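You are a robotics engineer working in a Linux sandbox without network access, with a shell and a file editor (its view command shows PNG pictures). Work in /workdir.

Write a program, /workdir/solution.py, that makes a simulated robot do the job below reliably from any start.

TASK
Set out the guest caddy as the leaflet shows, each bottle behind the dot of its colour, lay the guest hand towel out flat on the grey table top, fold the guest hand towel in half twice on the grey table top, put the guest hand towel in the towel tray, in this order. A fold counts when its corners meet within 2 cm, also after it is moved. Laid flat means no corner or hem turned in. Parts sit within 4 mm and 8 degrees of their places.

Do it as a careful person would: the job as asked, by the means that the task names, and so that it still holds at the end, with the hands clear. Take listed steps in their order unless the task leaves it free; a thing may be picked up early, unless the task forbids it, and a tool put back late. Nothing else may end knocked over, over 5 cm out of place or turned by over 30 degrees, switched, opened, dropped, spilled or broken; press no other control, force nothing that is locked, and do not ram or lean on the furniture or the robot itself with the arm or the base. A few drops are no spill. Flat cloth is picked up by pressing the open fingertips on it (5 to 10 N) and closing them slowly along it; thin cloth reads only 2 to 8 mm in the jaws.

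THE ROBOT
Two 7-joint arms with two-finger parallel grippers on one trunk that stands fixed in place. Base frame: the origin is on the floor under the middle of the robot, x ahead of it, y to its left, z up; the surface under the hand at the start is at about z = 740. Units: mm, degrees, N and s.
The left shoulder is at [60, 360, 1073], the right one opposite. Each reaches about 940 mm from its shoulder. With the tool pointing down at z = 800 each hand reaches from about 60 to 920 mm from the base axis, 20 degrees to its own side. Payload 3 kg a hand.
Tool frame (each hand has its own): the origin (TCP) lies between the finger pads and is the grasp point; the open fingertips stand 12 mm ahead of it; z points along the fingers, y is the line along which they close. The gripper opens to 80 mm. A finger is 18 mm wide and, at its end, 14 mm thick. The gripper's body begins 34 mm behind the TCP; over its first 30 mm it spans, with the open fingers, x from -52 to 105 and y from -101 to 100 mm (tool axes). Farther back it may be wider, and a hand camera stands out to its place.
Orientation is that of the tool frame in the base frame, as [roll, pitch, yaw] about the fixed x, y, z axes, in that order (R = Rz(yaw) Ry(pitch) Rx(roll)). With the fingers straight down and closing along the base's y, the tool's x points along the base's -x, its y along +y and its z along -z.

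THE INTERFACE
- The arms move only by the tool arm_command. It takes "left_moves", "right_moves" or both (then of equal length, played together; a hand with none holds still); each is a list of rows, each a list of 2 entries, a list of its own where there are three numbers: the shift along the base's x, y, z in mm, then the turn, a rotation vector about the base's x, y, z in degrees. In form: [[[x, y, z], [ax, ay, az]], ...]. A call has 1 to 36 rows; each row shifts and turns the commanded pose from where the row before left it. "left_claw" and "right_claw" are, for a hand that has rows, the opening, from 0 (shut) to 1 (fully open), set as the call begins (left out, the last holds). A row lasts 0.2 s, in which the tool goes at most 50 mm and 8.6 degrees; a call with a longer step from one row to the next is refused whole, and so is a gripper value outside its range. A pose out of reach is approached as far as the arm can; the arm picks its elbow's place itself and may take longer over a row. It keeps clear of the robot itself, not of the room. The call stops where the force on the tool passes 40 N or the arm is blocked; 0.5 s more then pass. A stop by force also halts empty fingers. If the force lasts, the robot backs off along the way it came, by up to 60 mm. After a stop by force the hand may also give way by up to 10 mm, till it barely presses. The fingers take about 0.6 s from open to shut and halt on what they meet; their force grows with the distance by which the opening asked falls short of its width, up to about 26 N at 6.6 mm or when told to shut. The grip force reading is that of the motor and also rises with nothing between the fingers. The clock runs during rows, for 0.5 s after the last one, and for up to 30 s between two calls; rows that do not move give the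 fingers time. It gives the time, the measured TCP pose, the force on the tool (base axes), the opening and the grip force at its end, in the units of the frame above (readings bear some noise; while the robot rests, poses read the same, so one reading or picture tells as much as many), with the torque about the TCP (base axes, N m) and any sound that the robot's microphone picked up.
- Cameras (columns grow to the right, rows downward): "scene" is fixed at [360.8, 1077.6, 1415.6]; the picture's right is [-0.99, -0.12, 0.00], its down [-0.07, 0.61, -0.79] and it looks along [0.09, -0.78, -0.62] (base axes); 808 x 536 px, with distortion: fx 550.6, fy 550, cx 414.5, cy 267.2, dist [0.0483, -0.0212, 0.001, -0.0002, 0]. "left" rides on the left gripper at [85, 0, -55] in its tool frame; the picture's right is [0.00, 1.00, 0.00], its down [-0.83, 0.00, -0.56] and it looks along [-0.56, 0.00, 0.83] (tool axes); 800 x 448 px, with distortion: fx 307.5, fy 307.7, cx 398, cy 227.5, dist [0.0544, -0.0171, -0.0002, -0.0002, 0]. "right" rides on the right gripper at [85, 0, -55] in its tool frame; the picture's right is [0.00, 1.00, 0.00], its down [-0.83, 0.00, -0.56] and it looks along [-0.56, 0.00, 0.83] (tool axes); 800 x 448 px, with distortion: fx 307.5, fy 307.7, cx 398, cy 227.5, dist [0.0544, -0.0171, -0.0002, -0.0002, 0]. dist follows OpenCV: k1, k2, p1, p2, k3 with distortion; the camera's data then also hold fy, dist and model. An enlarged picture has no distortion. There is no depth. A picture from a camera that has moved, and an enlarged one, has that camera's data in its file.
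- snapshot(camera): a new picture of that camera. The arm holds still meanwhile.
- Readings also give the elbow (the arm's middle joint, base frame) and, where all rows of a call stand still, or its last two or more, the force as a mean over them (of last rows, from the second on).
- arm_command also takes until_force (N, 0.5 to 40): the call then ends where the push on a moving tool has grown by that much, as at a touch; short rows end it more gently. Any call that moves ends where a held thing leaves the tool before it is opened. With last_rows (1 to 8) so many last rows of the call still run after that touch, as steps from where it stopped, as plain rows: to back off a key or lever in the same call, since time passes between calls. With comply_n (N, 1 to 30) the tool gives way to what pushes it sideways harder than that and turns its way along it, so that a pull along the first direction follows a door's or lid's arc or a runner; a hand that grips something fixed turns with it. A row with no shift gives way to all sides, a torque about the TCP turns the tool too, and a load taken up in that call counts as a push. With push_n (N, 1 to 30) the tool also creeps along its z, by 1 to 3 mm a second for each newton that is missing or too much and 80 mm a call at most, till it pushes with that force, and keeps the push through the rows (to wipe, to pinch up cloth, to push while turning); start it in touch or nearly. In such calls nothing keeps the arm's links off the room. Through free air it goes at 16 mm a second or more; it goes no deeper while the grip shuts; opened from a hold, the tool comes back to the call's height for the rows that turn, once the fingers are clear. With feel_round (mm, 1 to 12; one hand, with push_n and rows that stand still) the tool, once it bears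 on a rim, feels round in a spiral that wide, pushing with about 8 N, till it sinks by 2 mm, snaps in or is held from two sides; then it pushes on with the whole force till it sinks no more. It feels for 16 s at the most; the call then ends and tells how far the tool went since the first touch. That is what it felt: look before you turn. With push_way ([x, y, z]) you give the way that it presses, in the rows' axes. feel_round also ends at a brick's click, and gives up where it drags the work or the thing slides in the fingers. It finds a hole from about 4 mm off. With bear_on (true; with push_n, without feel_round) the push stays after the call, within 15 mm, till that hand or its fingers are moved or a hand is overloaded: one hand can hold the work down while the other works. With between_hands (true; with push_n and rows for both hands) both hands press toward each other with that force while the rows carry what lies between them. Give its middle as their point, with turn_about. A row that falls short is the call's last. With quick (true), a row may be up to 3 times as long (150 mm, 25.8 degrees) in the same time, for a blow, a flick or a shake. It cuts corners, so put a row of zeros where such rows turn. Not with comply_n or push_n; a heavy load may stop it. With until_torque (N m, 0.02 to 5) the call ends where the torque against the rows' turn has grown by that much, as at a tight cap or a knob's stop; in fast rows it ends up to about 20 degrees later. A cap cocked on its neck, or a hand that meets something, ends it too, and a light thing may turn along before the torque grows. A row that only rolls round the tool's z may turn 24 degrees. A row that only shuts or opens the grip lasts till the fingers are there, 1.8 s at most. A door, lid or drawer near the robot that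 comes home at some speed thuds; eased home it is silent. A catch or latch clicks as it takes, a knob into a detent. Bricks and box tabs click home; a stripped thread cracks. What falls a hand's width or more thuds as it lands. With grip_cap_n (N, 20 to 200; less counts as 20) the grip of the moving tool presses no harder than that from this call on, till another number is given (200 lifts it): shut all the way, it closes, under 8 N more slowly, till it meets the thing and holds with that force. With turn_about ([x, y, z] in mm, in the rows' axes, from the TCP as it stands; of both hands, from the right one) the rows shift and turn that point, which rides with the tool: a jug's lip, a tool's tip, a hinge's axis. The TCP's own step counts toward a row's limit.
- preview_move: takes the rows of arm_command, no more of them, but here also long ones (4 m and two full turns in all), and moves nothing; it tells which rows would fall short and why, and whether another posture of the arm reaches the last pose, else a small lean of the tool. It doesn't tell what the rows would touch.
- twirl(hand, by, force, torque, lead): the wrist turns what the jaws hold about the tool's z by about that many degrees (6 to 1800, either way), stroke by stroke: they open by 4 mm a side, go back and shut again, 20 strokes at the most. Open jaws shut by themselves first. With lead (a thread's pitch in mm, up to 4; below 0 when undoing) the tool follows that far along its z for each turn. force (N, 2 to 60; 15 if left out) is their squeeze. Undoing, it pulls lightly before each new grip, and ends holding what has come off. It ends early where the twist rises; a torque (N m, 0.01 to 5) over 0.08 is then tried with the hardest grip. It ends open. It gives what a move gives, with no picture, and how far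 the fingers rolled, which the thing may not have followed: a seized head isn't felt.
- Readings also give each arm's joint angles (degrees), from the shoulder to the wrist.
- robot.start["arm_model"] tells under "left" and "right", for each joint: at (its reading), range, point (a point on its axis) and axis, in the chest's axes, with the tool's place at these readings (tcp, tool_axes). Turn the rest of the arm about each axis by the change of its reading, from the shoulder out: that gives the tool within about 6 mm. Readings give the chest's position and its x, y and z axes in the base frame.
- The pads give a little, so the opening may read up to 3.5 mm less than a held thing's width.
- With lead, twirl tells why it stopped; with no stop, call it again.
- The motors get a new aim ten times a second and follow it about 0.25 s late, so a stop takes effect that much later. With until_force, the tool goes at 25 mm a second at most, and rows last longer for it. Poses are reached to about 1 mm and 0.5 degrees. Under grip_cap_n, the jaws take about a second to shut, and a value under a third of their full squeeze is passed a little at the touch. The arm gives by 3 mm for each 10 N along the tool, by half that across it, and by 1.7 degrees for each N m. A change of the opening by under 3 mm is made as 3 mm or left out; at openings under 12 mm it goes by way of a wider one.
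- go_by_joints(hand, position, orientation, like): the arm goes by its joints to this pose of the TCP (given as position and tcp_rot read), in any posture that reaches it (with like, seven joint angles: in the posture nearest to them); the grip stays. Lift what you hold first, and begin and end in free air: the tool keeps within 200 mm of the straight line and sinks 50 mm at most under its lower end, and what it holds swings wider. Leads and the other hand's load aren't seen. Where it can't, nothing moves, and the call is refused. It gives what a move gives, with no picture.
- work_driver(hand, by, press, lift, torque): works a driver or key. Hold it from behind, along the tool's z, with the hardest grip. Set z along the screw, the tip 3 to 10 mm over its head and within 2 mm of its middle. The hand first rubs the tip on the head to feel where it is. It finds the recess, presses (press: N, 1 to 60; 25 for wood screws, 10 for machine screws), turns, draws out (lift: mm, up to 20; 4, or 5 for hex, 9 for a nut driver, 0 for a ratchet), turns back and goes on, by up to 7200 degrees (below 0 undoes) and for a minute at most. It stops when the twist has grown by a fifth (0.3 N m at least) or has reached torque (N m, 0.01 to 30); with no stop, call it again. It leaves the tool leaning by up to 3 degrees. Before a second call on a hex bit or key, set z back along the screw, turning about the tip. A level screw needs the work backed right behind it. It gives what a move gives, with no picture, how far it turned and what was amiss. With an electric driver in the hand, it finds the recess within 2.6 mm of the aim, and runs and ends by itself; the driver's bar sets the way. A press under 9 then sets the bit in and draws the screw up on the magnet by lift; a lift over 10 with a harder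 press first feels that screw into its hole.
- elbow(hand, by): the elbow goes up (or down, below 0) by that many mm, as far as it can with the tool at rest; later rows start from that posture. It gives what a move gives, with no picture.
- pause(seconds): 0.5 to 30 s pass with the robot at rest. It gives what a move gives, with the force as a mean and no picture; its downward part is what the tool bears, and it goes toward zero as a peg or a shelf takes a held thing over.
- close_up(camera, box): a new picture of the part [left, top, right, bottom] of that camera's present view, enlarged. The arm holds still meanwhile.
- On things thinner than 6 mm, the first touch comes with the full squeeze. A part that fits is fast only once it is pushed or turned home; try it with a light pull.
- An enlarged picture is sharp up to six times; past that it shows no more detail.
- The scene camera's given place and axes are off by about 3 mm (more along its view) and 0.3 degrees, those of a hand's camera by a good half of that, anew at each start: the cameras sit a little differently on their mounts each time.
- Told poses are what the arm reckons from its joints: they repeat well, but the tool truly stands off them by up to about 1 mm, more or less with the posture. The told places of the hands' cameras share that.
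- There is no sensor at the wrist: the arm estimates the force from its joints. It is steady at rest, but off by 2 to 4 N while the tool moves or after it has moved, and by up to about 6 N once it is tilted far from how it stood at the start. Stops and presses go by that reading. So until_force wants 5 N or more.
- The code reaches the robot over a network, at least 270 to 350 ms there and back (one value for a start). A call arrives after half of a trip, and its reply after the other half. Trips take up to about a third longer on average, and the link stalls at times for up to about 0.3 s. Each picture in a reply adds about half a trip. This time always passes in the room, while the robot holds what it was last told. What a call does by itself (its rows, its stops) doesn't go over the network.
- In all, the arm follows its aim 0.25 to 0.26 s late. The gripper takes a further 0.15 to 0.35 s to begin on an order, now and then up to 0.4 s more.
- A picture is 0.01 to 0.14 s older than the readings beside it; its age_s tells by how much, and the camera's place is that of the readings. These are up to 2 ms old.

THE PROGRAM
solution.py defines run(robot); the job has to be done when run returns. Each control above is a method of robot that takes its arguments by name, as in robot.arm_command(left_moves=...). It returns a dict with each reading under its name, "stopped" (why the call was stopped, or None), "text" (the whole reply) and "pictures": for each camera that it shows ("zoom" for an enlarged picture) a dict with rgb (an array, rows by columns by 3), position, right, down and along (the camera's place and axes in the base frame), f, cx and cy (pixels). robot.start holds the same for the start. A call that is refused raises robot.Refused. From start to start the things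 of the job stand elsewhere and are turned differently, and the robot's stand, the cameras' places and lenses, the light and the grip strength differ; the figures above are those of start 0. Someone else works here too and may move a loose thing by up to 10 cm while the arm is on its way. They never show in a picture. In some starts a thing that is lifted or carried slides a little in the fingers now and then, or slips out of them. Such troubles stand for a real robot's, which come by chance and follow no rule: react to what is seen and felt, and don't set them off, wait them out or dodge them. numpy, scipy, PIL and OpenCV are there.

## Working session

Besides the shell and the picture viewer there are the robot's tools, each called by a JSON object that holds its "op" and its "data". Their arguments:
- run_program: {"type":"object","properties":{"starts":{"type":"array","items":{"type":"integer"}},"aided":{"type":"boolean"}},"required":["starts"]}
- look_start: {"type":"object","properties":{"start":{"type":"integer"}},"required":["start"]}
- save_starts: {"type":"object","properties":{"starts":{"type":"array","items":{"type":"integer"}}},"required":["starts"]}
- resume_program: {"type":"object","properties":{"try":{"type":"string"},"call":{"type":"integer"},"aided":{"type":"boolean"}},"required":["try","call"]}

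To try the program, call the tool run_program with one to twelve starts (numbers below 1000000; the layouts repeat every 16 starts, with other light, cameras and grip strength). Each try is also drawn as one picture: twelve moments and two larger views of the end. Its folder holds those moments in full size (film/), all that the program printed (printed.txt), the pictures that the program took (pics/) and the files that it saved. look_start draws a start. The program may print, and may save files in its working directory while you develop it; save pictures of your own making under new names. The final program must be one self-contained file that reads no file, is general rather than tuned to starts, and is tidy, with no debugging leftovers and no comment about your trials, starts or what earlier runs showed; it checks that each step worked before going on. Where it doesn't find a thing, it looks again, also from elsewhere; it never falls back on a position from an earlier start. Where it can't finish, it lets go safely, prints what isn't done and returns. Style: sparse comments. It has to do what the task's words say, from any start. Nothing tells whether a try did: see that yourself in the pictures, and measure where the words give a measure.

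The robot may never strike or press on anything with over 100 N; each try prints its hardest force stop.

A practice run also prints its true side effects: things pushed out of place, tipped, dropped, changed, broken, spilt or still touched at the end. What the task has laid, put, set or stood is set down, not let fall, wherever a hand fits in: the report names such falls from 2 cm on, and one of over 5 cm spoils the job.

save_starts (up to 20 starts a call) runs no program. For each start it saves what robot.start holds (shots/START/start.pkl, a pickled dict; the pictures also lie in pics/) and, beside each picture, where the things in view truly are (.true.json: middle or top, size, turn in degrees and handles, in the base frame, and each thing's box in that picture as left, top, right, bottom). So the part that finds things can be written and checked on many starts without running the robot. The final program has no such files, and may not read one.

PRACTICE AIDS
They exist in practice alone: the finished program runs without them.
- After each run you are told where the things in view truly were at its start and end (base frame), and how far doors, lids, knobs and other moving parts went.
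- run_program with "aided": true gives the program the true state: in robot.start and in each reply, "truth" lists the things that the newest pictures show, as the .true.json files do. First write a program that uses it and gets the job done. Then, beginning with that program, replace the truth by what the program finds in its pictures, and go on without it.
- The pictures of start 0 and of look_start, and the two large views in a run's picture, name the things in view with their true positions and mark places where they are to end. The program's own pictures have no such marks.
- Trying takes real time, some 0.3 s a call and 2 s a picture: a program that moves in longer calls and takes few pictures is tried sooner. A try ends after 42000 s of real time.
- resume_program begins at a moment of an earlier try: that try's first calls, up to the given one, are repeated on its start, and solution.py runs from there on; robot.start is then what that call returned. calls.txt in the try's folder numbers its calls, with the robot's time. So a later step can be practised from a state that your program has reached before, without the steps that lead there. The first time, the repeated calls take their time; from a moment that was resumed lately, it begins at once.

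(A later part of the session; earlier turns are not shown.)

```bash
cd /workdir; cat src/a_base.py; cat src/d_bench.py
```

```text
"""Sets out the guest caddy, then lays out, folds and puts away the guest hand towel.

A pose is [x, y, z, yaw, lean x, lean y]: the tool points down, is turned by yaw (at 0 its camera
is on the robot's side), and its fingers then lean toward (lean x, lean y) by that many degrees.
"""
import copy
import itertools
import math
from collections import namedtuple

import cv2
import numpy as np
from scipy.optimize import minimize
from scipy.spatial import cKDTree
from scipy.spatial.transform import Rotation

TABLE = 740.0
HANDS = ("left", "right")
SIDE = {"left": 1, "right": -1}
OTHER = {"left": "right", "right": "left"}
SHOULDER = {"left": np.array([60.0, 360, 1073]), "right": np.array([60.0, -360, 1073])}
CAMERA_AT = np.array([85.0, 0, -55])
FINGERTIP = 12.0
DOWNWARD = np.diag([-1.0, 1, -1])
STILL = [[0, 0, 0], [0, 0, 0]]
norm = np.linalg.norm


class GiveUp(Exception):
    """A step can't be finished."""


# ---------------------------------------------------------------- geometry

def vec(*parts):
    return np.hstack(parts).astype(float)


def unit(v):
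    return v / np.maximum(norm(v, axis=-1, keepdims=True), 1e-9)


def heading(v):
    return math.degrees(math.atan2(v[1], v[0]))


def way(angle):
    angle = np.radians(angle)
    return np.stack([np.cos(angle), np.sin(angle)], -1)


def left_of(v):
    return np.stack([-v[..., 1], v[..., 0]], -1)


def wrap(angle, middle=0.0, span=360.0):
    return (angle - middle + span / 2) % span - span / 2 + middle


def cost_of(option):
    return option[0]


def turn(x=0.0, y=0.0, z=0.0):
    return cv2.Rodrigues(np.radians(vec(x, y, z)))[0]


def rigid(rotation, origin):
    frame = np.eye(4)
    frame[:3, :3], frame[:3, 3] = rotation, origin
    return frame


def upright(xy, z=TABLE, yaw=0.0):
    return rigid(turn(z=yaw), vec(xy[:2], z))


def stands(frame):
    return frame[2, 2] > 0.7


def carry(frame, points):
    return np.asarray(points) @ frame[:3, :3].T + frame[:3, 3]


def at_height(xy, z):
    xy = np.asarray(xy, float)
    return np.concatenate([xy, np.full(xy.shape[:-1] + (1,), float(z))], -1)


def axes(pose):
    return turn(pose[5], -pose[4]) @ turn(z=pose[3]) @ DOWNWARD


def frame_of(pose):
    return rigid(axes(pose), pose[:3])


def azimuth(hand, xy):
    return heading(xy[:2] - SHOULDER[hand][:2])


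def easy_yaw(hand, xy, yaw, span=360.0):
    """The equivalent yaw nearest to the middle of the last joint's range."""
    return wrap(yaw, azimuth(hand, xy) - 45 * SIDE[hand], span)


def pose_of(hand, frame):
    z = frame[:3, 2]
    lean = unit(z[:2]) * math.degrees(math.atan2(norm(z[:2]), -z[2]))
    yaw = heading((turn(lean[1], -lean[0]).T @ frame[:3, :3] @ DOWNWARD)[:, 0])
    return vec(frame[:3, 3], easy_yaw(hand, frame[:3, 3], yaw), lean)


def moved(pose, xy=(0, 0), z=0.0):
    return pose + vec(xy, z, 0, 0, 0)


def tips_at(xy, z, yaw=0.0, lean=(0, 0)):
    pose = vec(xy, z, yaw, lean)
    pose[:3] -= FINGERTIP * axes(pose)[:, 2]
    return pose


def stretch(hand, pose):
    """Distance from the shoulder to the wrist."""
    z = axes(pose)[:, 2]
    d = SHOULDER[hand] - (pose[:3] - 207 * z)
    along = d @ z
    return math.hypot(along, math.sqrt(max(d @ d - along ** 2, 0)) - 88)


def strain(hand, pose):
    """0 for an easy pose, more toward the arm's limits, infinite beyond them."""
    length = stretch(hand, pose)
    twist = abs(pose[3] - azimuth(hand, pose) + 45 * SIDE[hand])
    if not 222 < length < 686 or twist > 155:
        return math.inf
    return 0.5 * max(0, 270 - length, length - 640) + 0.3 * max(0, twist - 110) + 2 * max(0, twist - 147)


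# ---------------------------------------------------------------- obstacles

class Block:
    """An upright prism on the table: a rectangle, grown by a radius."""

    def __init__(self, middle, top, half=(0, 0), yaw=0.0, radius=0.0):
        self.middle, self.top, self.half, self.radius = vec(middle[:2]), top, vec(half), radius
        self.axes = turn(z=yaw)[:2, :2]

    def beside(self, xy):
        q = np.abs((xy - self.middle) @ self.axes) - self.half
        return norm(np.maximum(q, 0), axis=-1) + np.minimum(q.max(-1), 0) - self.radius

    def distance(self, points, far=40.0):
        points = points[points[:, 2] < self.top + far]
        if not len(points):
            return far
        side, above = self.beside(points[:, :2]), points[:, 2] - self.top
        outside = np.hypot(np.maximum(side, 0), np.maximum(above, 0))
        return (outside + np.minimum(np.maximum(side, above), 0)).min()


class Heap(Block):
    """Discs round these spots."""

    def __init__(self, spots, top, radius):
        super().__init__((0, 0), top, radius=radius)
        self.spots = cKDTree(spots)

    def beside(self, xy):
        return self.spots.query(xy)[0] - self.radius


def lattice(*spans, step=14.0):
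    lines = [np.linspace(a, b, math.ceil(abs(b - a) / step) + 1) for a, b in spans]
    return np.stack(np.meshgrid(*lines, indexing="ij"), -1).reshape(-1, len(spans))


PALM = np.vstack([
    lattice((-20, 20), (-101, 101), (-34, -34)),
    lattice((-24, 24), (-101, 101), (-60, -60), step=24),
    lattice((-32, 32), (-101, 101), (-95, -95), step=32),
    lattice((-52, -28), (-35, 35), (-85, -45), step=24),
    lattice((45, 106), (-21, 21), (-80, -40), step=21),
    *[at_height(r * way(np.arange(0, 360, 30)), z) for r, z in ((50, -105), (55, -150), (62, -200), (62, -250))],
])


def fingers(gap):
    one = np.vstack([lattice((-9, 9), (gap / 2, gap / 2 + thick), (z, z), step=9)
                     for z, thick in ((12, 14), (-5, 15), (-18, 21), (-30, 26))])
    return np.vstack([one, one * (1, -1, 1)])


def crowding(pose, gap, blocks, gripped=(), room=12.0):
    """0 where the hand has room, more as it nears things, infinite where it would touch."""
    frame = frame_of(pose)
    palm, tips = carry(frame, PALM), carry(frame, fingers(gap))
    if palm[:, 2].min() < TABLE + 4 or tips[:, 2].min() < TABLE + 0.5:
        return math.inf
    whole = np.vstack([palm, tips])
    gaps = np.array([b.distance(whole) for b in blocks] + [b.distance(palm) + 6 for b in gripped] + [room])
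    return math.inf if gaps.min() < 0.5 else float(np.sum(np.maximum(room - gaps, 0) ** 2) * 40 / room ** 2)


# ---------------------------------------------------------------- arms

class Arms:
    def __init__(self, robot):
        self.robot, self.now = robot, robot.start

    def frame(self, hand):
        rotation = Rotation.from_euler("xyz", self.now[hand + "_tcp_rot"], degrees=True)
        return rigid(rotation.as_matrix(), self.now[hand + "_position"])

    def pose(self, hand):
        return pose_of(hand, self.frame(hand))

    def gap(self, hand):
        return self.now[hand + "_finger_gap"]

    def rows(self, paths, step, swing):
        """Rows that take each hand through its list of poses, all hands in time."""
        paths = {hand: [self.pose(hand), *path] for hand, path in paths.items()}
        rows = {hand: [] for hand in paths}
        for legs in zip(*[zip(path, path[1:]) for path in paths.values()]):
            count = max(math.ceil(max(norm((b - a)[:3]) / step, (abs(b[3] - a[3]) + norm((b - a)[4:])) / swing, 1))
                        for a, b in legs)
            for hand, (a, b) in zip(paths, legs):
                poses = np.linspace(a, b, count + 1)
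                for p, q in zip(poses, poses[1:]):
                    spin = Rotation.from_matrix(axes(q) @ axes(p).T).as_rotvec(degrees=True)
                    rows[hand].append([(q - p)[:3].tolist(), spin.tolist()])
        return rows

    def command(self, rows, gap=None, **options):
        for hand, moves in rows.items():
            options[hand + "_moves"] = moves
            if gap is not None:
                options[hand + "_claw"] = min(gap, 80) / 80
        self.now = self.robot.arm_command(**options)
        return not self.now["stopped"]

    def hold(self, hands, rows=1, gap=None, **options):
        return self.command({hand: [STILL] * rows for hand in hands}, gap, **options)

    def follow(self, paths, step=48.0, gap=None, **options):
        """True if the hands went all the way."""
        rows = self.rows(paths, step, 8.4)
        for i in range(0, max(map(len, rows.values())), 36):
            if not self.command({hand: moves[i:i + 36] for hand, moves in rows.items()}, gap, **options):
                return False
        if self.lag(paths) > 2.5 and not options:
            self.hold(paths)
        return self.lag(paths) < 8

    def lag(self, paths):
        return max(norm((self.pose(hand) - path[-1])[:3]) for hand, path in paths.items())

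    def move(self, hand, *poses, **options):
        return self.follow({hand: poses}, **options)

    def settle(self, hand, pose):
        for _ in range(3):
            error = self.pose(hand) - pose
            if norm(error[:3]) < 0.4 and norm(error[3:]) < 0.4:
                break
            self.move(hand, pose, pose)

    def route(self, hand, start, goal, height):
        """Up, round the shoulder at no less than that height, and down."""
        first, last = start.copy(), goal.copy()
        first[2], last[2] = max(start[2], height), max(goal[2], height)
        shoulder = SHOULDER[hand][:2]
        path = []
        for share in np.linspace(0, 1, math.ceil(norm((last - first)[:2]) / 140) + 1)[1:]:
            pose = first + share * (last - first)
            radius = np.interp(share, (0, 1), [norm(p[:2] - shoulder) for p in (first, last)])
            angle = np.interp(share, (0, 1), [azimuth(hand, p) for p in (first, last)])
            pose[:2] = shoulder + radius * way(angle)
            path.append(pose)
        return [first] * bool(first[2] > start[2] + 1) + path + [goal] * bool(last[2] > goal[2] or not path)

    def travel(self, hand, goal, height=890.0, **options):
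        if self.move(hand, *self.route(hand, self.pose(hand), goal, height), **options):
            return True
        return not self.now["stopped"] and min(self.pose(hand)[2], goal[2]) >= height and self.by_joints(hand, goal)

    def by_joints(self, hand, goal, **options):
        turns = Rotation.from_matrix(axes(goal)).as_euler("xyz", degrees=True)
        try:
            self.now = self.robot.go_by_joints(hand=hand, position=goal[:3].tolist(), orientation=turns.tolist(), **options)
        except self.robot.Refused:
            return False
        return self.lag({hand: [goal]}) < 8

    def routes(self, goals, height):
        paths = {hand: self.route(hand, self.pose(hand), goal, height) for hand, goal in goals.items()}
        return {hand: path + path[-1:] * (max(map(len, paths.values())) - len(path)) for hand, path in paths.items()}

    def can_follow(self, paths):
        rows = self.rows(paths, 400, 60)
        try:
            reply = self.robot.preview_move(**{hand + "_moves": moves for hand, moves in rows.items()})
        except self.robot.Refused:
            return False
        return "every row is in reach" in reply["text"]


# ---------------------------------------------------------------- the table

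PARKED = {hand: vec(330, 680 * SIDE[hand], 1080, 10 * SIDE[hand], 0, 0) for hand in HANDS}
UPRIGHT_ARM = [-50, -10, 0, 135, 0, 55, -40]


def yaws(limit, step):
    return [turn(z=angle) for angle in range(-limit, limit + 1, step)]


class Bench:
    """What is known of the table and of the things on it."""

    def __init__(self, robot):
        self.arms = Arms(robot)
        self.eyes = Eyes(self.arms)
        self.parts = make_parts()
        self.caddy = self.leaflet = self.tray = self.edge = None
        self.rest = []
        self.cloth = np.zeros((0, 2))

    def headroom(self):
        """The height at which an empty hand passes over all parts."""
        return max([TABLE + 92] + [part.block(part.frame).top for part in self.parts if part.frame is not None]) + 60

    def park(self, hand):
        pose = self.arms.pose(hand)
        if norm((pose - PARKED[hand])[:3]) > 30:
            aside = eased({hand: moved(pose, (0, 150 * SIDE[hand]))})[hand]
            if norm((pose - self.arms.pose(OTHER[hand]))[:2]) < 240 and not crowding(aside, 80, self.blocks()):
                self.arms.move(hand, aside)
            if self.arms.travel(hand, PARKED[hand], 980, gap=80) and abs(self.arms.now[hand + "_joint angles"][2]) > 18:
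                self.arms.by_joints(hand, PARKED[hand], like=UPRIGHT_ARM)

    def clear_hands(self):
        """Sets down whatever is still held, and takes both hands away."""
        arms = self.arms
        for hand in HANDS:
            if 1.2 < arms.gap(hand) < 75 and arms.now[hand + "_grip_force"] > 8:
                pose = arms.pose(hand)
                arms.move(hand, moved(pose, z=TABLE + 22 - pose[2]), step=10, until_force=7)
                arms.hold([hand], 3, gap=arms.gap(hand) + 20)
        for hand in HANDS:
            self.park(hand)

    def look_at(self, xy, distance=450, hand=None):
        hand = hand or HANDS[int(xy[1] < 60)]
        poses = [looking(vec(xy, TABLE), distance, yaw, slant)
                 for slant in (4, 16, 30, -8, -20) for yaw in (0, azimuth(hand, xy))]
        self.park(OTHER[hand])
        self.arms.travel(hand, min(poses, key=lambda pose: strain(hand, pose)), 980, gap=80)
        return self.eyes.look(hand)

    def bodies(self, but=None):
        return [body for part in self.parts if part is not but and part.frame is not None for body in part.bodies()]

    def spot_caddy(self, view, hidden=()):
        view, best = view.without(self.bodies() + list(hidden)), (0, 0, None)
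        if self.caddy is not None:
            frame, score = fit(CADDY, self.caddy, [view], on_table(7, 2.5))
            best = score, 1, frame
        if best[0] < 0.46:
            spots = lattice((250, 850), (-900, 300), step=8)
            found = search(CADDY, [view], spots, TABLE, yaws(40, 5), on_table(10, 4), least=0.15)
            best = max([best] + [f for f in found if f[0] > max(0.4, best[0] + 0.1)], key=cost_of)
        if best[0] < 0.33:
            return False
        for part in self.parts:
            if part.home:
                part.frame = best[2] @ np.linalg.inv(self.caddy) @ part.frame
        self.caddy = best[2]
        return True

    def spot_leaflet(self, views):
        spots = self.caddy[:2, 3] + lattice((80, 260), (-240, 240), step=7)
        found = search(LEAFLET, views, spots, TABLE, yaws(16, 2), on_table(10, 2), least=0.15)
        if found and found[0][0] > 0.3:
            self.leaflet = found[0][2]

    def spot_edge(self, view):
        y = view.eye[1]
        found = search(TABLE_EDGE, [view], lattice((120, self.caddy[0, 3] - 70), (y, y), step=4), TABLE, [np.eye(3)],
                       [slide((1, 0, 0), 6), pivot((0, 0, 1), 2)], least=0.55, tries=2)
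        for score, colour, frame in found[:1]:
            floor = carry(frame, level((-25, -25), (-200, 200), 0, 100))
            if score > 0.4 and colour > 0.55 and view.eye[0] > frame[0, 3] - 70 and view.covers(floor):
                self.edge = frame[0, 3]
        return self.edge is not None

    def spot_tray(self, views):
        if self.tray is not None:
            frame, score = fit(TRAY, self.tray, views, on_table(7, 3))
            if score > 0.36 and sum(TRAY.matches(view, frame) for view in views) > 0.35:
                self.tray = frame
                return True
        spots = lattice((250, 850), (-150, 900), step=14)
        for score, _, frame in search(TRAY, views, spots, TABLE, yaws(90, 10), on_table(14, 6), 0.5, tries=5)[:1]:
            if score > 0.25 and (self.tray is None or max(TRAY.edges(view, frame)[3] for view in views) > 0.9):
                self.tray = frame
                return True
        return False

    def find_tray(self):
        places = [] if self.tray is None else [self.tray[:2, 3]] * 2
        for place in places[:1] + [vec(560, y) for y in (400, 650, 150)] + places[1:]:
            if self.spot_tray([self.look_at(place, 480)]) and norm(self.tray[:2, 3] - place) < 200:
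                return
        raise GiveUp("the towel tray isn't found")

    def spot_cloth(self, view):
        mask = cv2.morphologyEx(np.uint8(view.mask("purple")) & view.open, cv2.MORPH_OPEN, np.ones((15, 15)))
        points = view.onto(np.argwhere(mask[::4, ::4])[:, ::-1] * 4, TABLE + 12) if mask.any() else np.zeros((0, 2))
        self.cloth = np.unique((points / 20).round(), axis=0) * 20

    def get_bearings(self):
        views = itertools.chain(self.eyes.first.values(), (self.look_at(vec(520, y)) for y in (-300, -600, 0, 300)))
        if not any(self.spot_caddy(view) for view in views):
            raise GiveUp("the caddy isn't found")
        views = (self.look_at(self.caddy[:2, 3] - (back, -150)) for back in (220, 320, 420))
        if not any(self.spot_edge(view) for view in itertools.chain(self.eyes.first.values(), views)):
            raise GiveUp("the table's edge isn't found")
        views = [*self.eyes.first.values(), self.look_at(self.caddy[:2, 3] - (100, 0))]
        self.spot_caddy(views[-1])
        self.spot_leaflet(views)
        self.spot_tray([self.eyes.first["left"], self.eyes.look("left")])
        return views[-1]

    def fixtures(self, hollow):
        """Blocks for the things that are to stay where they are; of a hollow tray, for its walls."""
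        yaw = heading(self.caddy[:, 0])
        blocks = [Block(carry(self.caddy, (x, y, 0)), TABLE + top, half, yaw) for x, y, top, half in (
            (0, 0, CADDY_FLOOR, (67, 125)), (32, 0, CADDY_PLATE, (35, 125)), (*DISH_SEAT, 14, (30, 47)))]
        front = self.caddy @ upright((95, 0), 0) if self.leaflet is None else self.leaflet
        blocks += [Block(carry(front, (97 + 12 * k, 0, 0)), TABLE + min(265, 24 * (k + 1) / LEAFLET_LEAN),
                         (97 - 12 * k, 340 if self.leaflet is None else 210), heading(front[:, 0])) for k in range(6)]
        if self.tray is not None:
            pieces = ([(141 * side, 0, (0, 106), 3) for side in (1, -1)] + [(0, 106 * side, (141, 0), 3) for side in (1, -1)]
                      if hollow else [(0, 0, (131, 96), 14)])
            blocks += [Block(carry(self.tray, (x, y, 0)), TABLE + 35, half, heading(self.tray[:, 0]), radius)
                       for x, y, half, radius in pieces]
        return blocks + self.rest

    def blocks(self, but=None, hollow=False):
        return self.fixtures(hollow) + [p.block(p.frame) for p in self.parts if p is not but and p.frame is not None]
```

```bash
cd /workdir; cat dev/x0.py; ls dev; ls runs | sed 's/_start.*//' | uniq -c | tail -12
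```

```text
def ridge_plan(T,ends,side,P):
    blocks=T.bench.blocks(); along=unit(ends[1]-ends[0]); options=[]
    for far in HANDS:
        spots={far:ends[1]-P['b']*along+P['off']*side,OTHER[far]:ends[0]+P['a']*along+P['off']*side}; rated={}
        if (spots['left']-spots['right'])[1]<-100: continue
        for h in HANDS:
            f=facing(spots)[h]; rated[h]=[]
            for pitch in range(-30,31,6):
                pose=on_hem(h,spots[h],f,side,TABLE+P['z']+0.157*abs(pitch),pitch)
                cost=strain(h,pose)+strain(h,moved(pose,P['shift']+70*side,150))+strain(h,moved(pose,P['shift']+25*side,20))+0.3*abs(pitch)+0.4*max(0,P.get('lean',18)*f[0]-pitch)*(f[0]>0.7)
                if cost<math.inf: rated[h].append((cost+crowding(moved(pose,z=2),P['gap'],blocks),pose))
        for pair in itertools.product(*rated.values()):
            poses=dict(zip(HANDS,[p for _,p in pair])); options.append((sum(c for c,_ in pair)+elbow_room(poses),poses))
    return sorted(options,key=cost_of)[:4]
def ridge_fold(T,ends,side,length,P,film=lambda tag:0):
    A=T.arms; options=ridge_plan(T,ends,side,P)
    poses=next((p for c,p in options if c<math.inf and T.hover(p)),None)
    if not poses: log('no ridge',[c for c,_ in options]); return False
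    A.follow(together(raised(poses,40)),gap=P['gap'])
    A.follow(together(raised(poses,8)),8,until_force=9)
    if P.get('push'):
        A.follow(together(*[poses]*2),2,grip_cap_n=20)
        A.hold(poses,4,push_n=P['push'],push_way=[0,0,-1]); note=[(heights(A,h,side),I(A.now[h+'_contact_force'][2])) for h in poses]
        A.hold(poses,6,gap=0,push_n=P['push'],push_way=[0,0,-1],grip_cap_n=20)
    else:
        A.follow(together(*[raised(poses,-ARM_GIVE)]*2),1.6,grip_cap_n=20); note=[(heights(A,h,side),I(A.now[h+'_contact_force'][2])) for h in poses]
        for g in P['steps']: A.hold(poses,3,gap=g*P['gap'])
        A.command({h:[[[0,0,5],[0,0,0]]]+[STILL]*2 for h in poses},0)
    log(SPY.n,SPY.t,'ridge',[A.gap(h) for h in poses],note,[I(p) for p in poses.values()]); film('pinched')
    if min(map(A.gap,HANDS))<P.get('least',1.2): return T.release(poses,P['gap'])
    panel=length/2-25
    def at(back,z,roll=0,shift=P['shift']):
        out={}
        for h,p in poses.items():
            R=turn(*(-roll*left_of(side)))@axes(p); q=pose_of(h,rigid(R,vec(tips_of(p)[:2]+shift+back*side,TABLE+z)-FINGERTIP*R[:,2])); q[3]=wrap(q[3],p[3]); out[h]=q
        return out
    r=P['roll']
    hang=length/2-12; knee=hang-P['dip']; kb=25+1.05*(knee-14)
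    ok=T.carry(at(0,40,0,0),at(0,hang*.75,0,0),at(0,hang+25,0,0),at(kb+P['run']+10,hang+25),at(kb+P['run'],hang+12),step=30)
    if ok: ok=T.carry(at(kb,knee),step=P['pace']); film('touched')
    if ok: ok=T.carry(at(25,14),step=25)
    if not ok: log('lost',[A.gap(h) for h in poses]); return T.put_down()
    T.release(HANDS,P['open'],-P['wipe']*side)
    T.where,T.hem_end,T.peels,T.packet=np.mean(ends,0)+P['shift']+length/4*side,0.0,0,length<350
    return True
RP=dict(a=30,b=22,z=6.0,gap=50,steps=(.72,.44,0),open=36,wipe=36,off=0,shift=vec(0,0),roll=0,low=20)
TRAYS={0:(496,592),1:(702,367),2:(577,376),3:(488,505),4:(681,420),5:(592,119),6:(644,351),7:(634,421),8:(646,365),9:(629,373),10:(710,374),11:(575,299),12:(583,475),13:(393,395),14:(449,557),15:(603,386)}
def layout(b):
    t=SPY.truth.get('towel tray'); c=vec(t['centre'][:2]) if t else b.tray[:2,3]
    return min(TRAYS,key=lambda k:norm(c-TRAYS[k]))

def fold_z(T,o,P,film):
    A=T.arms; pinch=DOUBLE._replace(**P['pinch']); strokes=T.second_strokes(o.quad(),-T.sideways,T.bench.blocks())
    stroke=next((s for s in strokes if s.cost<math.inf and T.hover(s.picks)),None)
    if not stroke: log('no stroke',[s.cost for s in strokes]); return False
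    span=T.take_hem(stroke,pinch)
    if not span: return False
    film('pinched'); starts=stroke.starts; onward=across(starts,midway(stroke.targets)-midway(starts)); low=TABLE+P['low']
    def over(corners,u,z):
        along=facing(corners); poses={h:on_hem(h,corners[h]+pinch.from_side*along[h]+u*onward,along[h],onward,z,stroke.pitches[h]) for h in HANDS}
        return eased(poses,onward) if z>low+30 and not P.get('stiff') else poses
    S=respaced(starts,span-2); hang=WIDTH-pinch.in_jaws; knee=hang-P['dip']; u0=-10; u1=u0+P['run']; u2=u1+1.05*(knee-122); flap=WIDTH/2-pinch.in_jaws
    ok=T.carry({h:moved(p,10*onward,40) for h,p in T.held(HANDS).items()},over(S,80,TABLE+190),over(S,80,TABLE+hang+30),over(S,u0-10,TABLE+hang+30),over(S,u0,TABLE+hang+14),step=30); film('hanging')
    if ok: ok=T.carry(over(S,u1,TABLE+knee),step=P['pace']) and T.carry(over(S,u2,TABLE+122)); film('landed')
    if not ok: log('lost'); return T.put_down()
    targets={h:S[h]+(u2-140)*onward for h in HANDS}
    def arc(along,up): return over({h:c-(4,0)+P['aim']*onward for h,c in respaced(targets,span-2).items()},WIDTH/2-along*flap,low+up*flap)
    for within in (60,25):
        seen=T.sight(targets,-onward,2,within); log('   seen',seen and [I(seen[h]-targets[h]) for h in HANDS]); targets=seen or targets; onward=across(targets,onward)
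        if not T.carry(*((arc(.4,.8),arc(.64,.5),arc(.82,.25)) if within>25 else (arc(.95,.06),arc(1,0),arc(1,0))),step=25 if within>25 else 15): log('lost'); return T.put_down()
    film('over')
    T.release(HANDS,pinch.gap+6); T.where,T.hem_end,T.peels,T.packet=midway(targets)+75*onward,0.0,0,True
    return True
a.png
a1.png
a2.png
b.png
c1.py
c2.py
c3.py
c4.py
cam.py
cv.py
data.py
dbg.py
e1.py
e2.py
e3.py
e4.py
e5.py
e6.py
e7.py
e8.py
e9.py
edge1.py
edge2.py
f1.py
f2.py
f3.py
f4.py
f5.py
f6.py
f7.py
f8.py
f9.py
fake.py
faketowel.py
g1.py
g10.py
g11.py
g2.py
g3.py
g4.py
g5.py
g6.py
g7.py
g8.py
g9.py
h1.py
hems0.py
iv.py
iv2.py
iv3.py
layouts.py
lays.py
lg.sh
lib0.py
lib1.py
lib2.py
lk.py
lt.sh
map.py
mk.sh
mont.py
o1.txt
o2.txt
over1.py
over2.py
p21.py
r0.py
r1.py
r2.py
replay.py
sig.py
sitemap.py
sites.py
snap.py
sp.py
t1.py
t10.py
t2.py
t3.py
t4.py
t5.py
t6.py
t7.py
t8.py
t9.py
tint1.py
top.py
tr.py
trayt.py
tv.py
tw.py
vw.py
vw2.py
vz.py
w0.py
w1.py
w2.py
w3.py
w4.py
w5.py
w5t.py
w6.py
w6t.py
w7.py
w7t.py
w8.py
w8t.py
w9.py
x0.py
x1.py
x2.py
x2t.py
x3.py
x4.py
x4t.py
x5.py
x5t.py
     12 028
     12 029
     12 030
     12 031
     12 032
     12 034
      1 035
      1 036
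     12 037
     12 038
     12 039
     12 040
```

```bash
cd /workdir; grep -l -i "F2Z\|fold_z\|FZ" runs/03*/log.txt | head -50; cat dev/w0.py
```

```text
import random
rnd=random.SystemRandom()
def tw():
    t=SPY.truth.get('guest hand towel'); return np.array(t['own_corners'],float) if t else np.zeros((4,3))
def twlog(tag):
    t=SPY.truth.get('guest hand towel')
    log(SPY.n,SPY.t,tag,*((np.int32(t['own_corners']).tolist(),t['lies_open'],t['top_z']) if t else ()))
def jaw(A,h): return [np.int32(carry(np.linalg.inv(A.frame(h)),x).round()).tolist() for x in tw() if norm(x-A.frame(h)[:3,3])<55 and x[2]>765]
def who(c,C):
    d=norm(C[:,:2]-c.at,axis=1); return int(d.argmin()) if d.min()<14 else '-'
def heights(A,h,inw):
    F=A.frame(h); g=A.gap(h); t=carry(F,[(0,g/2+3,12),(0,-g/2-3,12)]); t=t[np.argsort(-t[:,:2]@inw)]; return (t[:,2]-740).round(1).tolist()
def I(x): return np.int32(np.round(x)).tolist()
NOTE={}
def trace_towel():
    trace(Towel,'choose_site',lambda s:f'{s.near} {s.far} {s.sideways} edge {s.bench.edge:.0f}')
    trace(Towel,'pinch',lambda s,p,g:f'L{g.layers}/{g.taken} d{g.depth} gap{[NOTE.pop("gap"+h,None) for h in p]} {[NOTE.pop(h,None) for h in p]} pitch{[I(p[h][4:]@way(p[h][3])) for h in p]} at{[I(p[h][:2]) for h in p]}',False)
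    trace(Towel,'pleat',lambda s,p:f'{[s.arms.gap(h) for h in p]} {[I(s.arms.pose(h)) for h in p]}',False)
    for n in ('put_down','drag','shake_out','scatter','transfer','draw_aside'): trace(Towel,n,args=False)
    trace(Towel,'draw_taut')
    fq=Towel.squeeze
    def squeeze(s,inward,pinch):
        for h in inward: NOTE[h]=heights(s.arms,h,inward[h]),I(s.arms.now[h+'_contact_force'][2])
        fq(s,inward,pinch)
        for h in inward: NOTE['gap'+h]=s.arms.gap(h)
    Towel.squeeze=squeeze
    f=Towel.sight
    def sight(s,c,o,l,w):
        r=f(s,c,o,l,w); C=tw()
        if w==25 or not r: log(SPY.n,' sight',w,r and [I(r[h]-c[h]) for h in r],'jaw',[jaw(s.arms,h) for h in HANDS],[s.arms.gap(h) for h in HANDS])
        return r
    Towel.sight=sight
    g=Towel.spread
    def spread(s,o):
        log('   hems',' '.join(f'{who(a,tw())}{who(b,tw())}:{d:.1f}' for d,a,b in o.hems()[:4])); return g(s,o)
    Towel.spread=spread
    fg=Towel.gauge
    def gauge(s,hand,target,normals,layers):
        r=fg(s,hand,target,normals,layers); C=tw(); C=C[norm(C[:,:2]-target,axis=1)<70]; C=C[np.argsort(C[:,2])]
        log(SPY.n,' gauge',hand[0],layers,r and (I(r[0]),I(r[1])),'truth low..top',[I(normals@(c[:2]-target))+[int(c[2]-740)] for c in C]); return r
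    Towel.gauge=gauge
def sides(o,a=0):
    q=o.quad(a); return q is not None and I(norm(q-np.roll(q,1,0),axis=1))
def loose(b):
    b.rest=[Block(t['centre'],t['foot_top_z'][1],vec(t['size'][:2])/2,t['yaw']) for n,t in SPY.truth.items() if n in NAMES.values() and 'brush' not in n or n=='toothbrush rest']
def flat(T,rounds=6):
    for k in range(rounds+1):
        o=T.look(); twlog(f'look a{o.area:.2f} {sides(o)}')
        if o.is_rectangle(*SHAPES[0]): return o
        if k<rounds: T.spread(o)
def spreadof(C): return I(max(norm(a-b) for a in C for b in C))
def trayerr(b):
    t=SPY.truth.get('towel tray')
    return t and b.tray is not None and (I(b.tray[:2,3]-t['centre'][:2]),I(wrap(heading(b.tray[:,0])-t['yaw']-90,0,180)))
```

```bash
cd /workdir; cat dev/x2.py dev/x3.py | cut -c1-330; for d in runs/038_*; do echo "== $d"; grep -v "^.*look a\|hems\|choose_site\|draw_taut\|lay s" $d/log.txt | cut -c1-260 | tail -14; done | head -190
```

```text
LIMIT=260
ROLL=dict(roll=36,low=44,wipe=0,open=50)
V2={0:None,1:None,2:None,15:None,3:dict(push=10),6:dict(push=10,**ROLL),7:dict(gap=36,z=4.5),9:dict(gap=36,z=4.5,**ROLL),10:dict(gap=64,z=4.5),11:dict(gap=64,z=4.5,**ROLL),12:dict(z=3,off=6),14:dict(z=3,**ROLL)}
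@guarded
def run(robot):
    trace_towel(); b=Bench(robot); b.get_bearings(); loose(b); T=Towel(b); A=b.arms; L=layout(b); V=V2.get(L); log('LAYOUT',L,V)
    T.choose_site(); s=T.sideways
    o=flat(T,3)
    if not o: return
    globals()['LIMIT']=400
    C=tw(); i=np.argsort(C[:,0]); B,F=(sorted(j,key=lambda k:-C[k,1]*s) for j in(i[:2],i[2:]))
    q=o.quad(); ends=np.array([(q[0]+q[3])/2,(q[1]+q[2])/2]); side=-left_of(unit(ends[1]-ends[0]))
    log('true middle off',I((ends[0]-C[[B[1],F[1]] if s>0 else [B[0],F[0]],:2].mean(0))),I((ends[1]-C[[B[0],F[0]] if s>0 else [B[1],F[1]],:2].mean(0))))
    P=dict(RP,a=22,b=22,z=[2.5,1.5][L%2],gap=[50,40,60][L%3],shift=T.far-(FOLDED_LENGTH,0)-ends.mean(0),low=14); log('P1',P['z'],P['gap'])
    order=[B[0],F[0],F[1],B[1]]
    def film(tag): b.eyes.look('left'); C=tw()[order]; log('   ',tag,[I((c-C[0])*(1,s,1)) for c in C[1:]],I(C[0]))
    if not ridge_fold(T,ends,side,LENGTH,P,film): return
    o=T.look(2); C=tw()[order]; f=vec(1,s,1); log(SPY.n,SPY.t,'ERR1',I((C[1]-C[0])*f),I((C[2]-C[3])*f),o.is_rectangle(*SHAPES[1]))
    if not o.is_rectangle(*SHAPES[1]): return
    if V is None:
        T.order=order; T.square_up=lambda o,low=None:0
        if T.second_fold(o)!=2: return
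    else:
        T.order=order=[order[2],order[3],order[0],order[1]]
        for k in range(2):
            q=o.quad(); ends=np.array([q[2:].mean(0),q[:2].mean(0)]); side=s*left_of(unit(ends[1]-ends[0])); log('true middle off',I(ends[1]-tw()[order[1:3],:2].mean(0)))
            if ridge_fold(T,ends,side,WIDTH,{**RP,**V},film): break
            o=T.look(2)
            if not o.is_rectangle(*SHAPES[1]): return
    o=T.look(4); T.inspect(o); log(SPY.n,SPY.t,'ERR2',*state(T))
    if SPY.t>300: return
    tray=b.tray[:2]
    if T.transfer(o,tray[:,3],[tray[:,0],-tray[:,0]]): o=T.look(4); T.inspect(o); log(SPY.n,SPY.t,'ERR3',*state(T))
LIMIT=200
@guarded
def run(robot):
    trace_towel(); b=Bench(robot); b.get_bearings(); loose(b); T=Towel(b); A=b.arms; L=layout(b); k=[0,1,2,3,6,7,9,10,11,12,14,15,4,5,8,13].index(L)
    T.choose_site(); s=T.sideways=-T.sideways
    o=flat(T,2)
    if not o: return
    globals()['LIMIT']=400
    C=tw(); i=np.argsort(C[:,0]); B,F=(sorted(j,key=lambda k:-C[k,1]*s) for j in(i[:2],i[2:]))
    q=o.quad(); ends=np.array([(q[0]+q[3])/2,(q[1]+q[2])/2]); side=-left_of(unit(ends[1]-ends[0]))
    P=dict(RP,a=22,b=22,z=2,gap=50,off=[3,7][k%2],dip=[25,40][k//2%2],run=[110,160][k//2%2],pace=[20,45,20][k%3],shift=T.far-(FOLDED_LENGTH,0)-ends.mean(0))
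    log('P1 L',L,[P[n] for n in('off','dip','run','pace')],'mid',I(ends.mean(0)-C[:,:2].mean(0)))
    order=[B[0],F[0],F[1],B[1]]
    def film(tag):
        if tag=='pinched' and order[0]==B[0]: return
        b.eyes.look('left'); C=tw()[order]; log('   ',tag,[I((c-C[0])*(1,s,1)) for c in C[1:]],I(C[0]))
    if not ridge_fold(T,ends,side,LENGTH,P,film): return
    o=T.look(2); C=tw()[order]; f=vec(1,s,1); log(SPY.n,SPY.t,'ERR1',I((C[1]-C[0])*f),I((C[2]-C[3])*f),o.is_rectangle(*SHAPES[1]))
    if not o.is_rectangle(*SHAPES[1]): return
    T.order=order=[order[2],order[3],order[0],order[1]]
    P=dict(pinch={},low=[30,24][k%2],aim=0,dip=[25,40][k//3%2],run=[100,140][k//3%2],pace=[20,45][k//6%2]); log('P2',P)
    for _ in range(2):
        if fold_z(T,o,P,film): break
        o=T.look(2)
        if not o.is_rectangle(*SHAPES[1]): return
    else: return
    o=T.look(4); T.inspect(o); log(SPY.n,SPY.t,'ERR2',*state(T))
    if SPY.t>240 or not o.is_rectangle(*SHAPES[2]): return
    tray=b.tray[:2]
    if T.transfer(o,tray[:,3],[tray[:,0],-tray[:,0]]): o=T.look(4); T.inspect(o); log(SPY.n,SPY.t,'ERR3',*state(T))
== runs/038_start144
  PREVIEW 13 right hand would fall short: row 11, 12, 13 (row 11: the arm would meet the other arm; short by 192.0 mm and 7.0 degrees; another posture of the arm reaches the last pose)
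  PREVIEW 15 right hand would fall short: row 10, 11, 12, 13 (row 10: the arm would meet the other arm; short by 16.0 mm and 1.0 degrees; another posture of the arm reaches the last pose)
25 59.0 pinch -> True  L1/1 d34 gap[4.3, 9.1] [([6.8, 4.7], 3), ([5.5, 3.4], 3)] pitch[24, 12] at[[528, 341], [326, 326]] 
  STOP 27 67.5 stopped in row 11 (left hand): the force on the tool changed by as much as was asked; the commanded pose now lies on the row's line, as far along as the tool go
43 113.6 pinch -> True  L1/1 d34 gap[2.9, 4.8] [([7.3, 5.0], 1), ([4.4, 2.0], 5)] pitch[24, 0] at[[646, 137], [671, 394]] 
  STOP 45 119.9 stopped in row 9 (left hand): the force on the tool changed by as much as was asked; the commanded pose now lies on the row's line, as far along as the tool got
P1 L 0 [3, 25, 110, 20] mid [0, -1]
62 172.5 ridge [4.6, 4.6] [([4.3, 4.1], 12), ([5.5, 5.5], 4)] [[570, 416, 754, -88, 0, 0], [578, 163, 756, 92, 0, 12]]
  SHORT 63 176.5 right hand out of reach, approached as far as the arm can row 15 (row 15: the arm is stretched; short by 28.0 mm and 0.0 degrees)
    touched [[46, 0, 0], [38, -293, 0], [0, -287, 0]] [663, 105, 743]
73 202.3 ERR1 [1, 0, 14] [7, -3, 7] True
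P2 {'pinch': {}, 'low': 30, 'aim': 0, 'dip': 25, 'run': 100, 'pace': 20}
no stroke [inf, inf]
no stroke [inf, inf]
== runs/038_start145
44 121.2 ERR1 [-23, 24, -7] [9, 20, 5] True
P2 {'pinch': {}, 'low': 24, 'aim': 0, 'dip': 25, 'run': 100, 'pace': 20}
56 144.8 pinch -> True  L2/2 d56 gap[5.9, 6.6] [([8.1, 2.1], 4), ([10.5, 4.8], 7)] pitch[6, 24] at[[613, -61], [444, -57]] 
    pinched [[-10, -20, -5], [11, 249, 7], [-2, 245, 0]] [626, 210, 749]
    hanging [[-22, 5, -12], [10, 9, 239], [-9, 15, 248]] [650, -69, 755]
    landed [[-34, 73, 0], [-6, -149, 110], [-23, -140, 120]] [658, -20, 743]
64  sight 60 None jaw [[[12, 1, 9], [30, -7, 16]], []] [5.2, 6.3]
   seen None
67  sight 25 None jaw [[[12, 2, 10], [33, -1, 13]], []] [5.2, 6.3]
   seen None
    over [[-34, 70, 0], [-3, -57, 23], [-22, -58, 23]] [655, -28, 743]
78  gauge r 4 ([6, 5], [10, 6]) truth low..top [[8, 7, 3]]
78 184.5 INSP table [4, 1] [[-36, 72, 3], [-5, -38, 21], [-28, -13, 15]] 114 [180, 210, 206, 179]
78 184.5 ERR2 [[-36, 72, 3], [-5, -38, 21], [-28, -13, 15]] 114
== runs/038_start146
    hanging [[-10, 44, -17], [-12, 27, 240], [-1, 27, 250]] [589, -37, 760]
    landed [[-20, 51, 0], [-29, -146, 118], [-18, -145, 128]] [591, -4, 743]
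   seen [[-9, -54], [3, -50]]
73  sight 25 [[1, 0], [7, 0]] jaw [[[13, 4, 1], [4, 3, 12]], []] [8.8, 9.0]
   seen [[1, 0], [7, 0]]
    over [[-18, 51, 0], [-31, 2, 27], [-20, 3, 37]] [590, -2, 743]
83  gauge r 4 ([-4, -2], [2, 2]) truth low..top [[21, -49, 3], [0, 1, 3], [-12, -7, 9], [-1, -2, 23]]
83 203.3 INSP table [6, 4] [[-18, 51, 3], [-30, 44, 9], [-19, 48, 23]] 54 [210, 164, 208, 146]
83 203.3 ERR2 [[-18, 51, 3], [-30, 44, 9], [-19, 48, 23]] 54
94 229.1 pinch -> True  L4/4 d66 gap[18.6] [([16.2, 3.5], 8)] pitch[0] at[[544, 2]] 
100 246.0 transfer -> True   
104  gauge l 4 ([-2, -3], [0, 1]) truth low..top [[6, -45, 9], [-15, 4, 9], [-15, 3, 14], [1, -2, 21]]
104 253.4 INSP tray [2, 4] [[-18, 51, 9], [-18, 50, 14], [-2, 44, 21]] 54 [213, 165, 206, 152]
104 253.4 ERR3 [[-18, 51, 9], [-18, 50, 14], [-2, 44, 21]] 54
== runs/038_start147
    landed [[-2, 23, 0], [21, -164, 123], [22, -163, 152]] [592, 80, 743]
72  sight 60 None jaw [[[10, 4, -22], [8, 2, 7]], []] [6.0, 8.1]
   seen None
75  sight 25 None jaw [[[10, 4, -22], [9, 2, 7]], []] [6.3, 8.1]
   seen None
    over [[-2, 22, 0], [16, -73, 26], [17, -71, 54]] [591, 80, 743]
86  gauge l 4 ([17, -64], [6, 5]) truth low..top [[3, -17, 3], [2, 6, 3], [13, -65, 16]]
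86 215.3 INSP table [-11, 69] [[-3, 23, 3], [15, -46, 16], [20, -51, 23]] 77 [199, 185, 209, 155]
86 215.3 ERR2 [[-3, 23, 3], [15, -46, 16], [20, -51, 23]] 77
95 232.8 pinch -> True  L4/4 d66 gap[14.8] [([15.4, 2.0], 5)] pitch[0] at[[567, 123]] 
101 249.3 transfer -> True   
105  gauge l 4 ([9, -65], [4, 4]) truth low..top [[5, -29, 9], [6, 2, 9], [1, -65, 21]]
105 256.4 INSP tray [-5, 69] [[7, 31, 9], [-11, -35, 21], [-4, -42, 31]] 74 [196, 160, 217, 159]
105 256.4 ERR3 [[7, 31, 9], [-11, -35, 21], [-4, -42, 31]] 74
== runs/038_start150
    hanging [[-2, 5, -2], [-25, 37, 234], [-15, 27, 248]] [631, -111, 760]
    landed [[-8, 20, 3], [-24, -142, 110], [-15, -151, 124]] [632, -60, 745]
   seen [[-1, -24], [6, -36]]
77  sight 25 [[-3, 0], [-5, -2]] jaw [[], [[4, 2, 5], [-4, 13, 20]]] [8.6, 6.1]
   seen [[-3, 0], [-5, -2]]
    over [[-9, 20, 3], [-25, -17, 18], [-14, -26, 31]] [632, -62, 745]
88  gauge r 4 ([-5, -3], [8, 1]) truth low..top [[10, -24, 3], [3, -3, 7], [-13, 0, 9], [-2, -2, 18]]
88 210.6 INSP table [13, 4] [[-8, 20, 7], [-24, 23, 9], [-13, 21, 18]] 33 [210, 153, 211, 136]
88 210.6 ERR2 [[-8, 20, 7], [-24, 23, 9], [-13, 21, 18]] 33
99 236.6 pinch -> True  L4/4 d66 gap[15.5] [([15.8, 2.9], 7)] pitch[0] at[[600, -28]] 
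105 252.8 transfer -> True   
109  gauge l 4 ([-1, -10], [1, 0]) truth low..top [[-9, -19, 9], [-5, -4, 16], [-13, 2, 17], [-1, -8, 24]]
109 260.9 INSP tray [2, 10] [[5, 14, 16], [-2, 21, 17], [9, 10, 24]] 21 [210, 158, 210, 143]
109 260.9 ERR3 [[5, 14, 16], [-2, 21, 17], [9, 10, 24]] 21
== runs/038_start151
    hanging [[32, 30, 0], [1, 8, 248], [-31, 21, 279]] [568, -32, 759]
    landed [[31, 18, 0], [6, -152, 124], [-26, -140, 156]] [569, 39, 743]
   seen [[26, -29], [13, -40]]
74  sight 25 [[2, -9], [-1, 3]] jaw [[[-24, 11, -25], [10, 1, 6]], []] [5.8, 8.5]
   seen [[2, -9], [-1, 3]]
    over [[28, 21, 0], [26, -33, 26], [-4, -31, 65]] [572, 28, 743]
84  gauge l 4 ([-32, -12], [2, 2]) truth low..top [[-30, -19, 3], [1, 1, 3], [0, -11, 10], [-30, -10, 19]]
84 217.1 INSP table [34, 14] [[29, 21, 3], [29, 9, 10], [-1, 8, 19]] 36 [216, 148, 221, 143]
84 217.1 ERR2 [[29, 21, 3], [29, 9, 10], [-1, 8, 19]] 36
93 232.6 pinch -> True  L4/4 d66 gap[20.0] [([15.5, 2.1], 5)] pitch[0] at[[577, 64]] 
99 248.8 transfer -> True   
103  gauge l 4 ([-30, -13], [2, 0]) truth low..top [[-30, -20, 9], [-2, 3, 9], [4, -12, 15], [-28, -12, 29]]
103 257.3 INSP tray [32, 13] [[27, 23, 9], [33, 9, 15], [1, 8, 29]] 36 [215, 144, 227, 148]
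103 257.3 ERR3 [[27, 23, 9], [33, 9, 15], [1, 8, 29]] 36
== runs/038_start153
    hanging [[4, 47, -15], [-4, 28, 244], [9, 29, 249]] [567, -104, 758]
    landed [[-17, 46, 0], [-20, -147, 121], [-7, -146, 126]] [581, -72, 743]
   seen [[-5, -52], [6, -44]]
68  sight 25 [[0, -2], [3, 5]] jaw [[[12, 3, 4], [0, 1, 10]], []] [8.8, 8.0]
   seen [[0, -2], [3, 5]]
    over [[-18, 45, 0], [-25, -3, 29], [-13, -1, 34]] [582, -73, 743]
78  gauge r 4 ([-4, -3], [-1, 4]) truth low..top [[13, -45, 3], [-4, 1, 3], [-14, -4, 10], [-2, -5, 23]]
78 188.6 INSP table [3, 7] [[-18, 46, 3], [-28, 40, 10], [-16, 40, 23]] 49 [211, 164, 206, 147]
78 188.6 ERR2 [[-18, 46, 3], [-28, 40, 10], [-16, 40, 23]] 49
89 216.0 pinch -> True  L4/4 d66 gap[18.1] [([16.6, 3.2], 9)] pitch[0] at[[543, -60]] 
95 233.2 transfer -> True   
99  gauge l 4 ([1, -10], [3, 1]) truth low..top [[4, -39, 9], [-15, 2, 9], [-18, 2, 15], [0, -10, 21]]
99 242.4 INSP tray [2, 11] [[-16, 42, 9], [-19, 42, 15], [-3, 29, 21]] 46 [211, 164, 208, 154]
99 242.4 ERR3 [[-16, 42, 9], [-19, 42, 15], [-3, 29, 21]] 46
== runs/038_start154
    hanging [[-13, 25, -9], [-23, 3, 247], [-17, -3, 259]] [685, -117, 752]
    landed [[-14, 20, 1], [-12, -146, 117], [-6, -146, 130]] [677, -60, 743]
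   seen [[-2, -31], [-9, -16]]
76  sight 25 [[-4, -3], [1, 0]] jaw [[[10, 2, 1], [4, 3, 15]], []] [7.7, 11.8]
   seen [[-4, -3], [1, 0]]
    over [[-14, 20, 2], [-19, -26, 19], [-14, -26, 33]] [677, -63, 743]
86  gauge r 4 ([-1, -2], [15, 5]) truth low..top [[14, -24, 3], [2, -2, 4], [-10, -7, 11], [-4, -5, 23]]
86 208.7 INSP table [16, 7] [[-14, 21, 4], [-25, 15, 11], [-19, 18, 23]] 29 [210, 151, 210, 144]
86 208.7 ERR2 [[-14, 21, 4], [-25, 15, 11], [-19, 18, 23]] 29
97 240.4 pinch -> True  L4/4 d66 gap[17.0] [([16.5, 3.6], 8)] pitch[0] at[[643, -24]] 
103 257.5 transfer -> True   
107  gauge l 4 ([-1, -3], [1, 6]) truth low..top [[-2, -10, 9], [-10, 5, 9], [-13, -1, 17], [-2, -3, 21]]
107 266.7 INSP tray [2, 9] [[-6, 16, 9], [-9, 10, 17], [1, 7, 21]] 17 [208, 148, 217, 155]
107 266.7 ERR3 [[-6, 16, 9], [-9, 10, 17], [1, 7, 21]] 17
== runs/038_start155
  PREVIEW 53 left hand would fall short: row 6 (row 6: the arm would meet the other arm; short by 169.0 mm and 4.0 degrees; another posture of the arm reaches the last pose)
  SHORT 60 160.0 right hand out of reach, approached as far as the arm can row 1 (row 1: joint 3, 6 at its end (1 is at the shoulder); short by 4.0 mm and 1.0 degrees)
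66 172.6 pinch -> False  L2/2 d56 gap[10.6, 0.0] [([14.6, 8.5], 0), ([21.4, 15.6], 0)] pitch[0, 24] at[[567, -133], [387, -150]] 
82 212.4 pinch -> True  L2/2 d56 gap[10.1, 11.3] [([10.8, 4.9], 2), ([9.0, 2.9], 6)] pitch[24, 6] at[[391, -147], [569, -129]] 
    pinched [[-8, 0, -6], [18, 239, -5], [25, 240, 1]] [555, 139, 749]
    hanging [[-8, 56, -19], [6, 45, 237], [12, 45, 242]] [576, -116, 762]
    landed [[-24, 46, 0], [-29, -137, 117], [-23, -136, 123]] [589, -93, 743]
   seen [[-11, -31], [-12, -48]]
93  sight 25 [[-2, 1], [0, -1]] jaw [[], [[14, 2, 6], [8, 0, 13]]] [9.7, 10.4]
   seen [[-2, 1], [0, -1]]
    over [[-24, 46, 0], [-31, 3, 25], [-25, 4, 31]] [589, -93, 743]
104  gauge r 4 ([-6, 0], [-1, 3]) truth low..top [[24, -47, 3], [-3, -2, 3], [-11, -6, 9], [-7, -1, 12]]
104 253.0 INSP table [5, 3] [[-25, 46, 3], [-33, 42, 9], [-29, 47, 12]] 55 [207, 162, 212, 144]
104 253.0 ERR2 [[-25, 46, 3], [-33, 42, 9], [-29, 47, 12]] 55
== runs/038_start156
CRASH Traceback (most recent call last):
  File "solution.py", line 2308, in run
    try: f(SPY)
         ~^^^^^
  File "solution.py", line 2527, in run
    trace_towel(); b=Bench(robot); b.get_bearings(); loose(b); T=Towel(b); A=b.arms; L=layout(b); k=[0,1,2,3,6,7,9,10,11,12,14,15,4,5,8,13].index(L)
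                                                                                       ~~~~~~^^^
  File "solution.py", line 2499, in layout
    t=SPY.truth.get('towel tray'); c=vec(t['centre'][:2]) if t else b.tray[:2,3]
                                                                    ~~~~~~^^^^^^
TypeError: 'NoneType' object is not subscriptable

== runs/038_start158
  PREVIEW 13 right hand would fall short: row 10, 11, 12, 13 (row 10: the arm would meet the other arm; short by 135.0 mm and 3.0 degrees; another posture of the arm reaches the last pose)
  PREVIEW 15 right hand would fall short: row 7, 8, 9, 10 (row 7: the arm would meet the other arm; short by 147.0 mm and 3.0 degrees; another posture of the arm reaches the last pose)
  PREVIEW 16 right hand would fall short: row 7, 8, 9, 10 (row 7: the arm would meet the other arm; short by 155.0 mm and 4.0 degrees; another posture of the arm reaches the last pose)
  PREVIEW 17 right hand would fall short: row 7, 8, 9, 10 (row 7: the arm would meet the other arm; short by 155.0 mm and 4.0 degrees; another posture of the arm reaches the last pose)
26 60.0 pinch -> True  L1/1 d34 gap[3.6, 5.0] [([6.5, 4.3], 3), ([4.7, 2.3], 4)] pitch[24, -6] at[[537, 262], [328, 316]] 
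  STOP 28 68.3 stopped in row 11 (left hand): the force on the tool changed by as much as was asked; the commanded pose now lies on the row's line, as far along as the tool go
P1 L 14 [3, 40, 160, 45] mid [-3, -1]
45 120.1 ridge [4.5, 4.5] [([4.0, 4.0], 10), ([4.5, 4.3], 5)] [[567, 359, 754, -88, 0, 0], [574, 109, 755, 92, 0, 6]]
  SHORT 46 124.2 right hand out of reach, approached as far as the arm can row 15 (row 15: the arm is stretched; short by 15.0 mm and 0.0 degrees)
lost [4.5, 4.5]
51 140.2 put_down -> False   
== runs/038_start161
    hanging [[-8, 33, -15], [-18, 8, 243], [-10, 6, 252]] [662, -75, 758]
    landed [[-16, 44, 0], [-27, -149, 119], [-18, -149, 128]] [660, -28, 743]
   seen [[0, -55], [6, -48]]
70  sight 25 [[1, -1], [6, 3]] jaw [[[15, 3, 1], [7, 2, 11]], []] [8.1, 8.7]
   seen [[1, -1], [6, 3]]
    over [[-16, 44, 0], [-22, -4, 21], [-13, -3, 31]] [660, -29, 743]
81  gauge r 4 ([-3, -4], [0, 4]) truth low..top [[16, -41, 3], [-1, 3, 3], [-11, -6, 11], [-1, -5, 18]]
81 202.0 INSP table [3, 8] [[-15, 45, 3], [-25, 36, 11], [-15, 37, 18]] 47 [209, 162, 208, 141]
81 202.0 ERR2 [[-15, 45, 3], [-25, 36, 11], [-15, 37, 18]] 47
92 234.0 pinch -> True  L4/4 d66 gap[14.1] [([16.2, 3.3], 7)] pitch[0] at[[620, -12]] 
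98 251.1 transfer -> True   
102  gauge l 4 ([-4, -7], [-2, 1]) truth low..top [[8, -40, 9], [-15, 3, 9], [-15, -7, 15], [-2, -8, 19]]
102 260.6 INSP tray [2, 8] [[-20, 43, 9], [-21, 34, 15], [-8, 32, 19]] 48 [210, 162, 212, 147]
102 260.6 ERR3 [[-20, 43, 9], [-21, 34, 15], [-8, 32, 19]] 48
```

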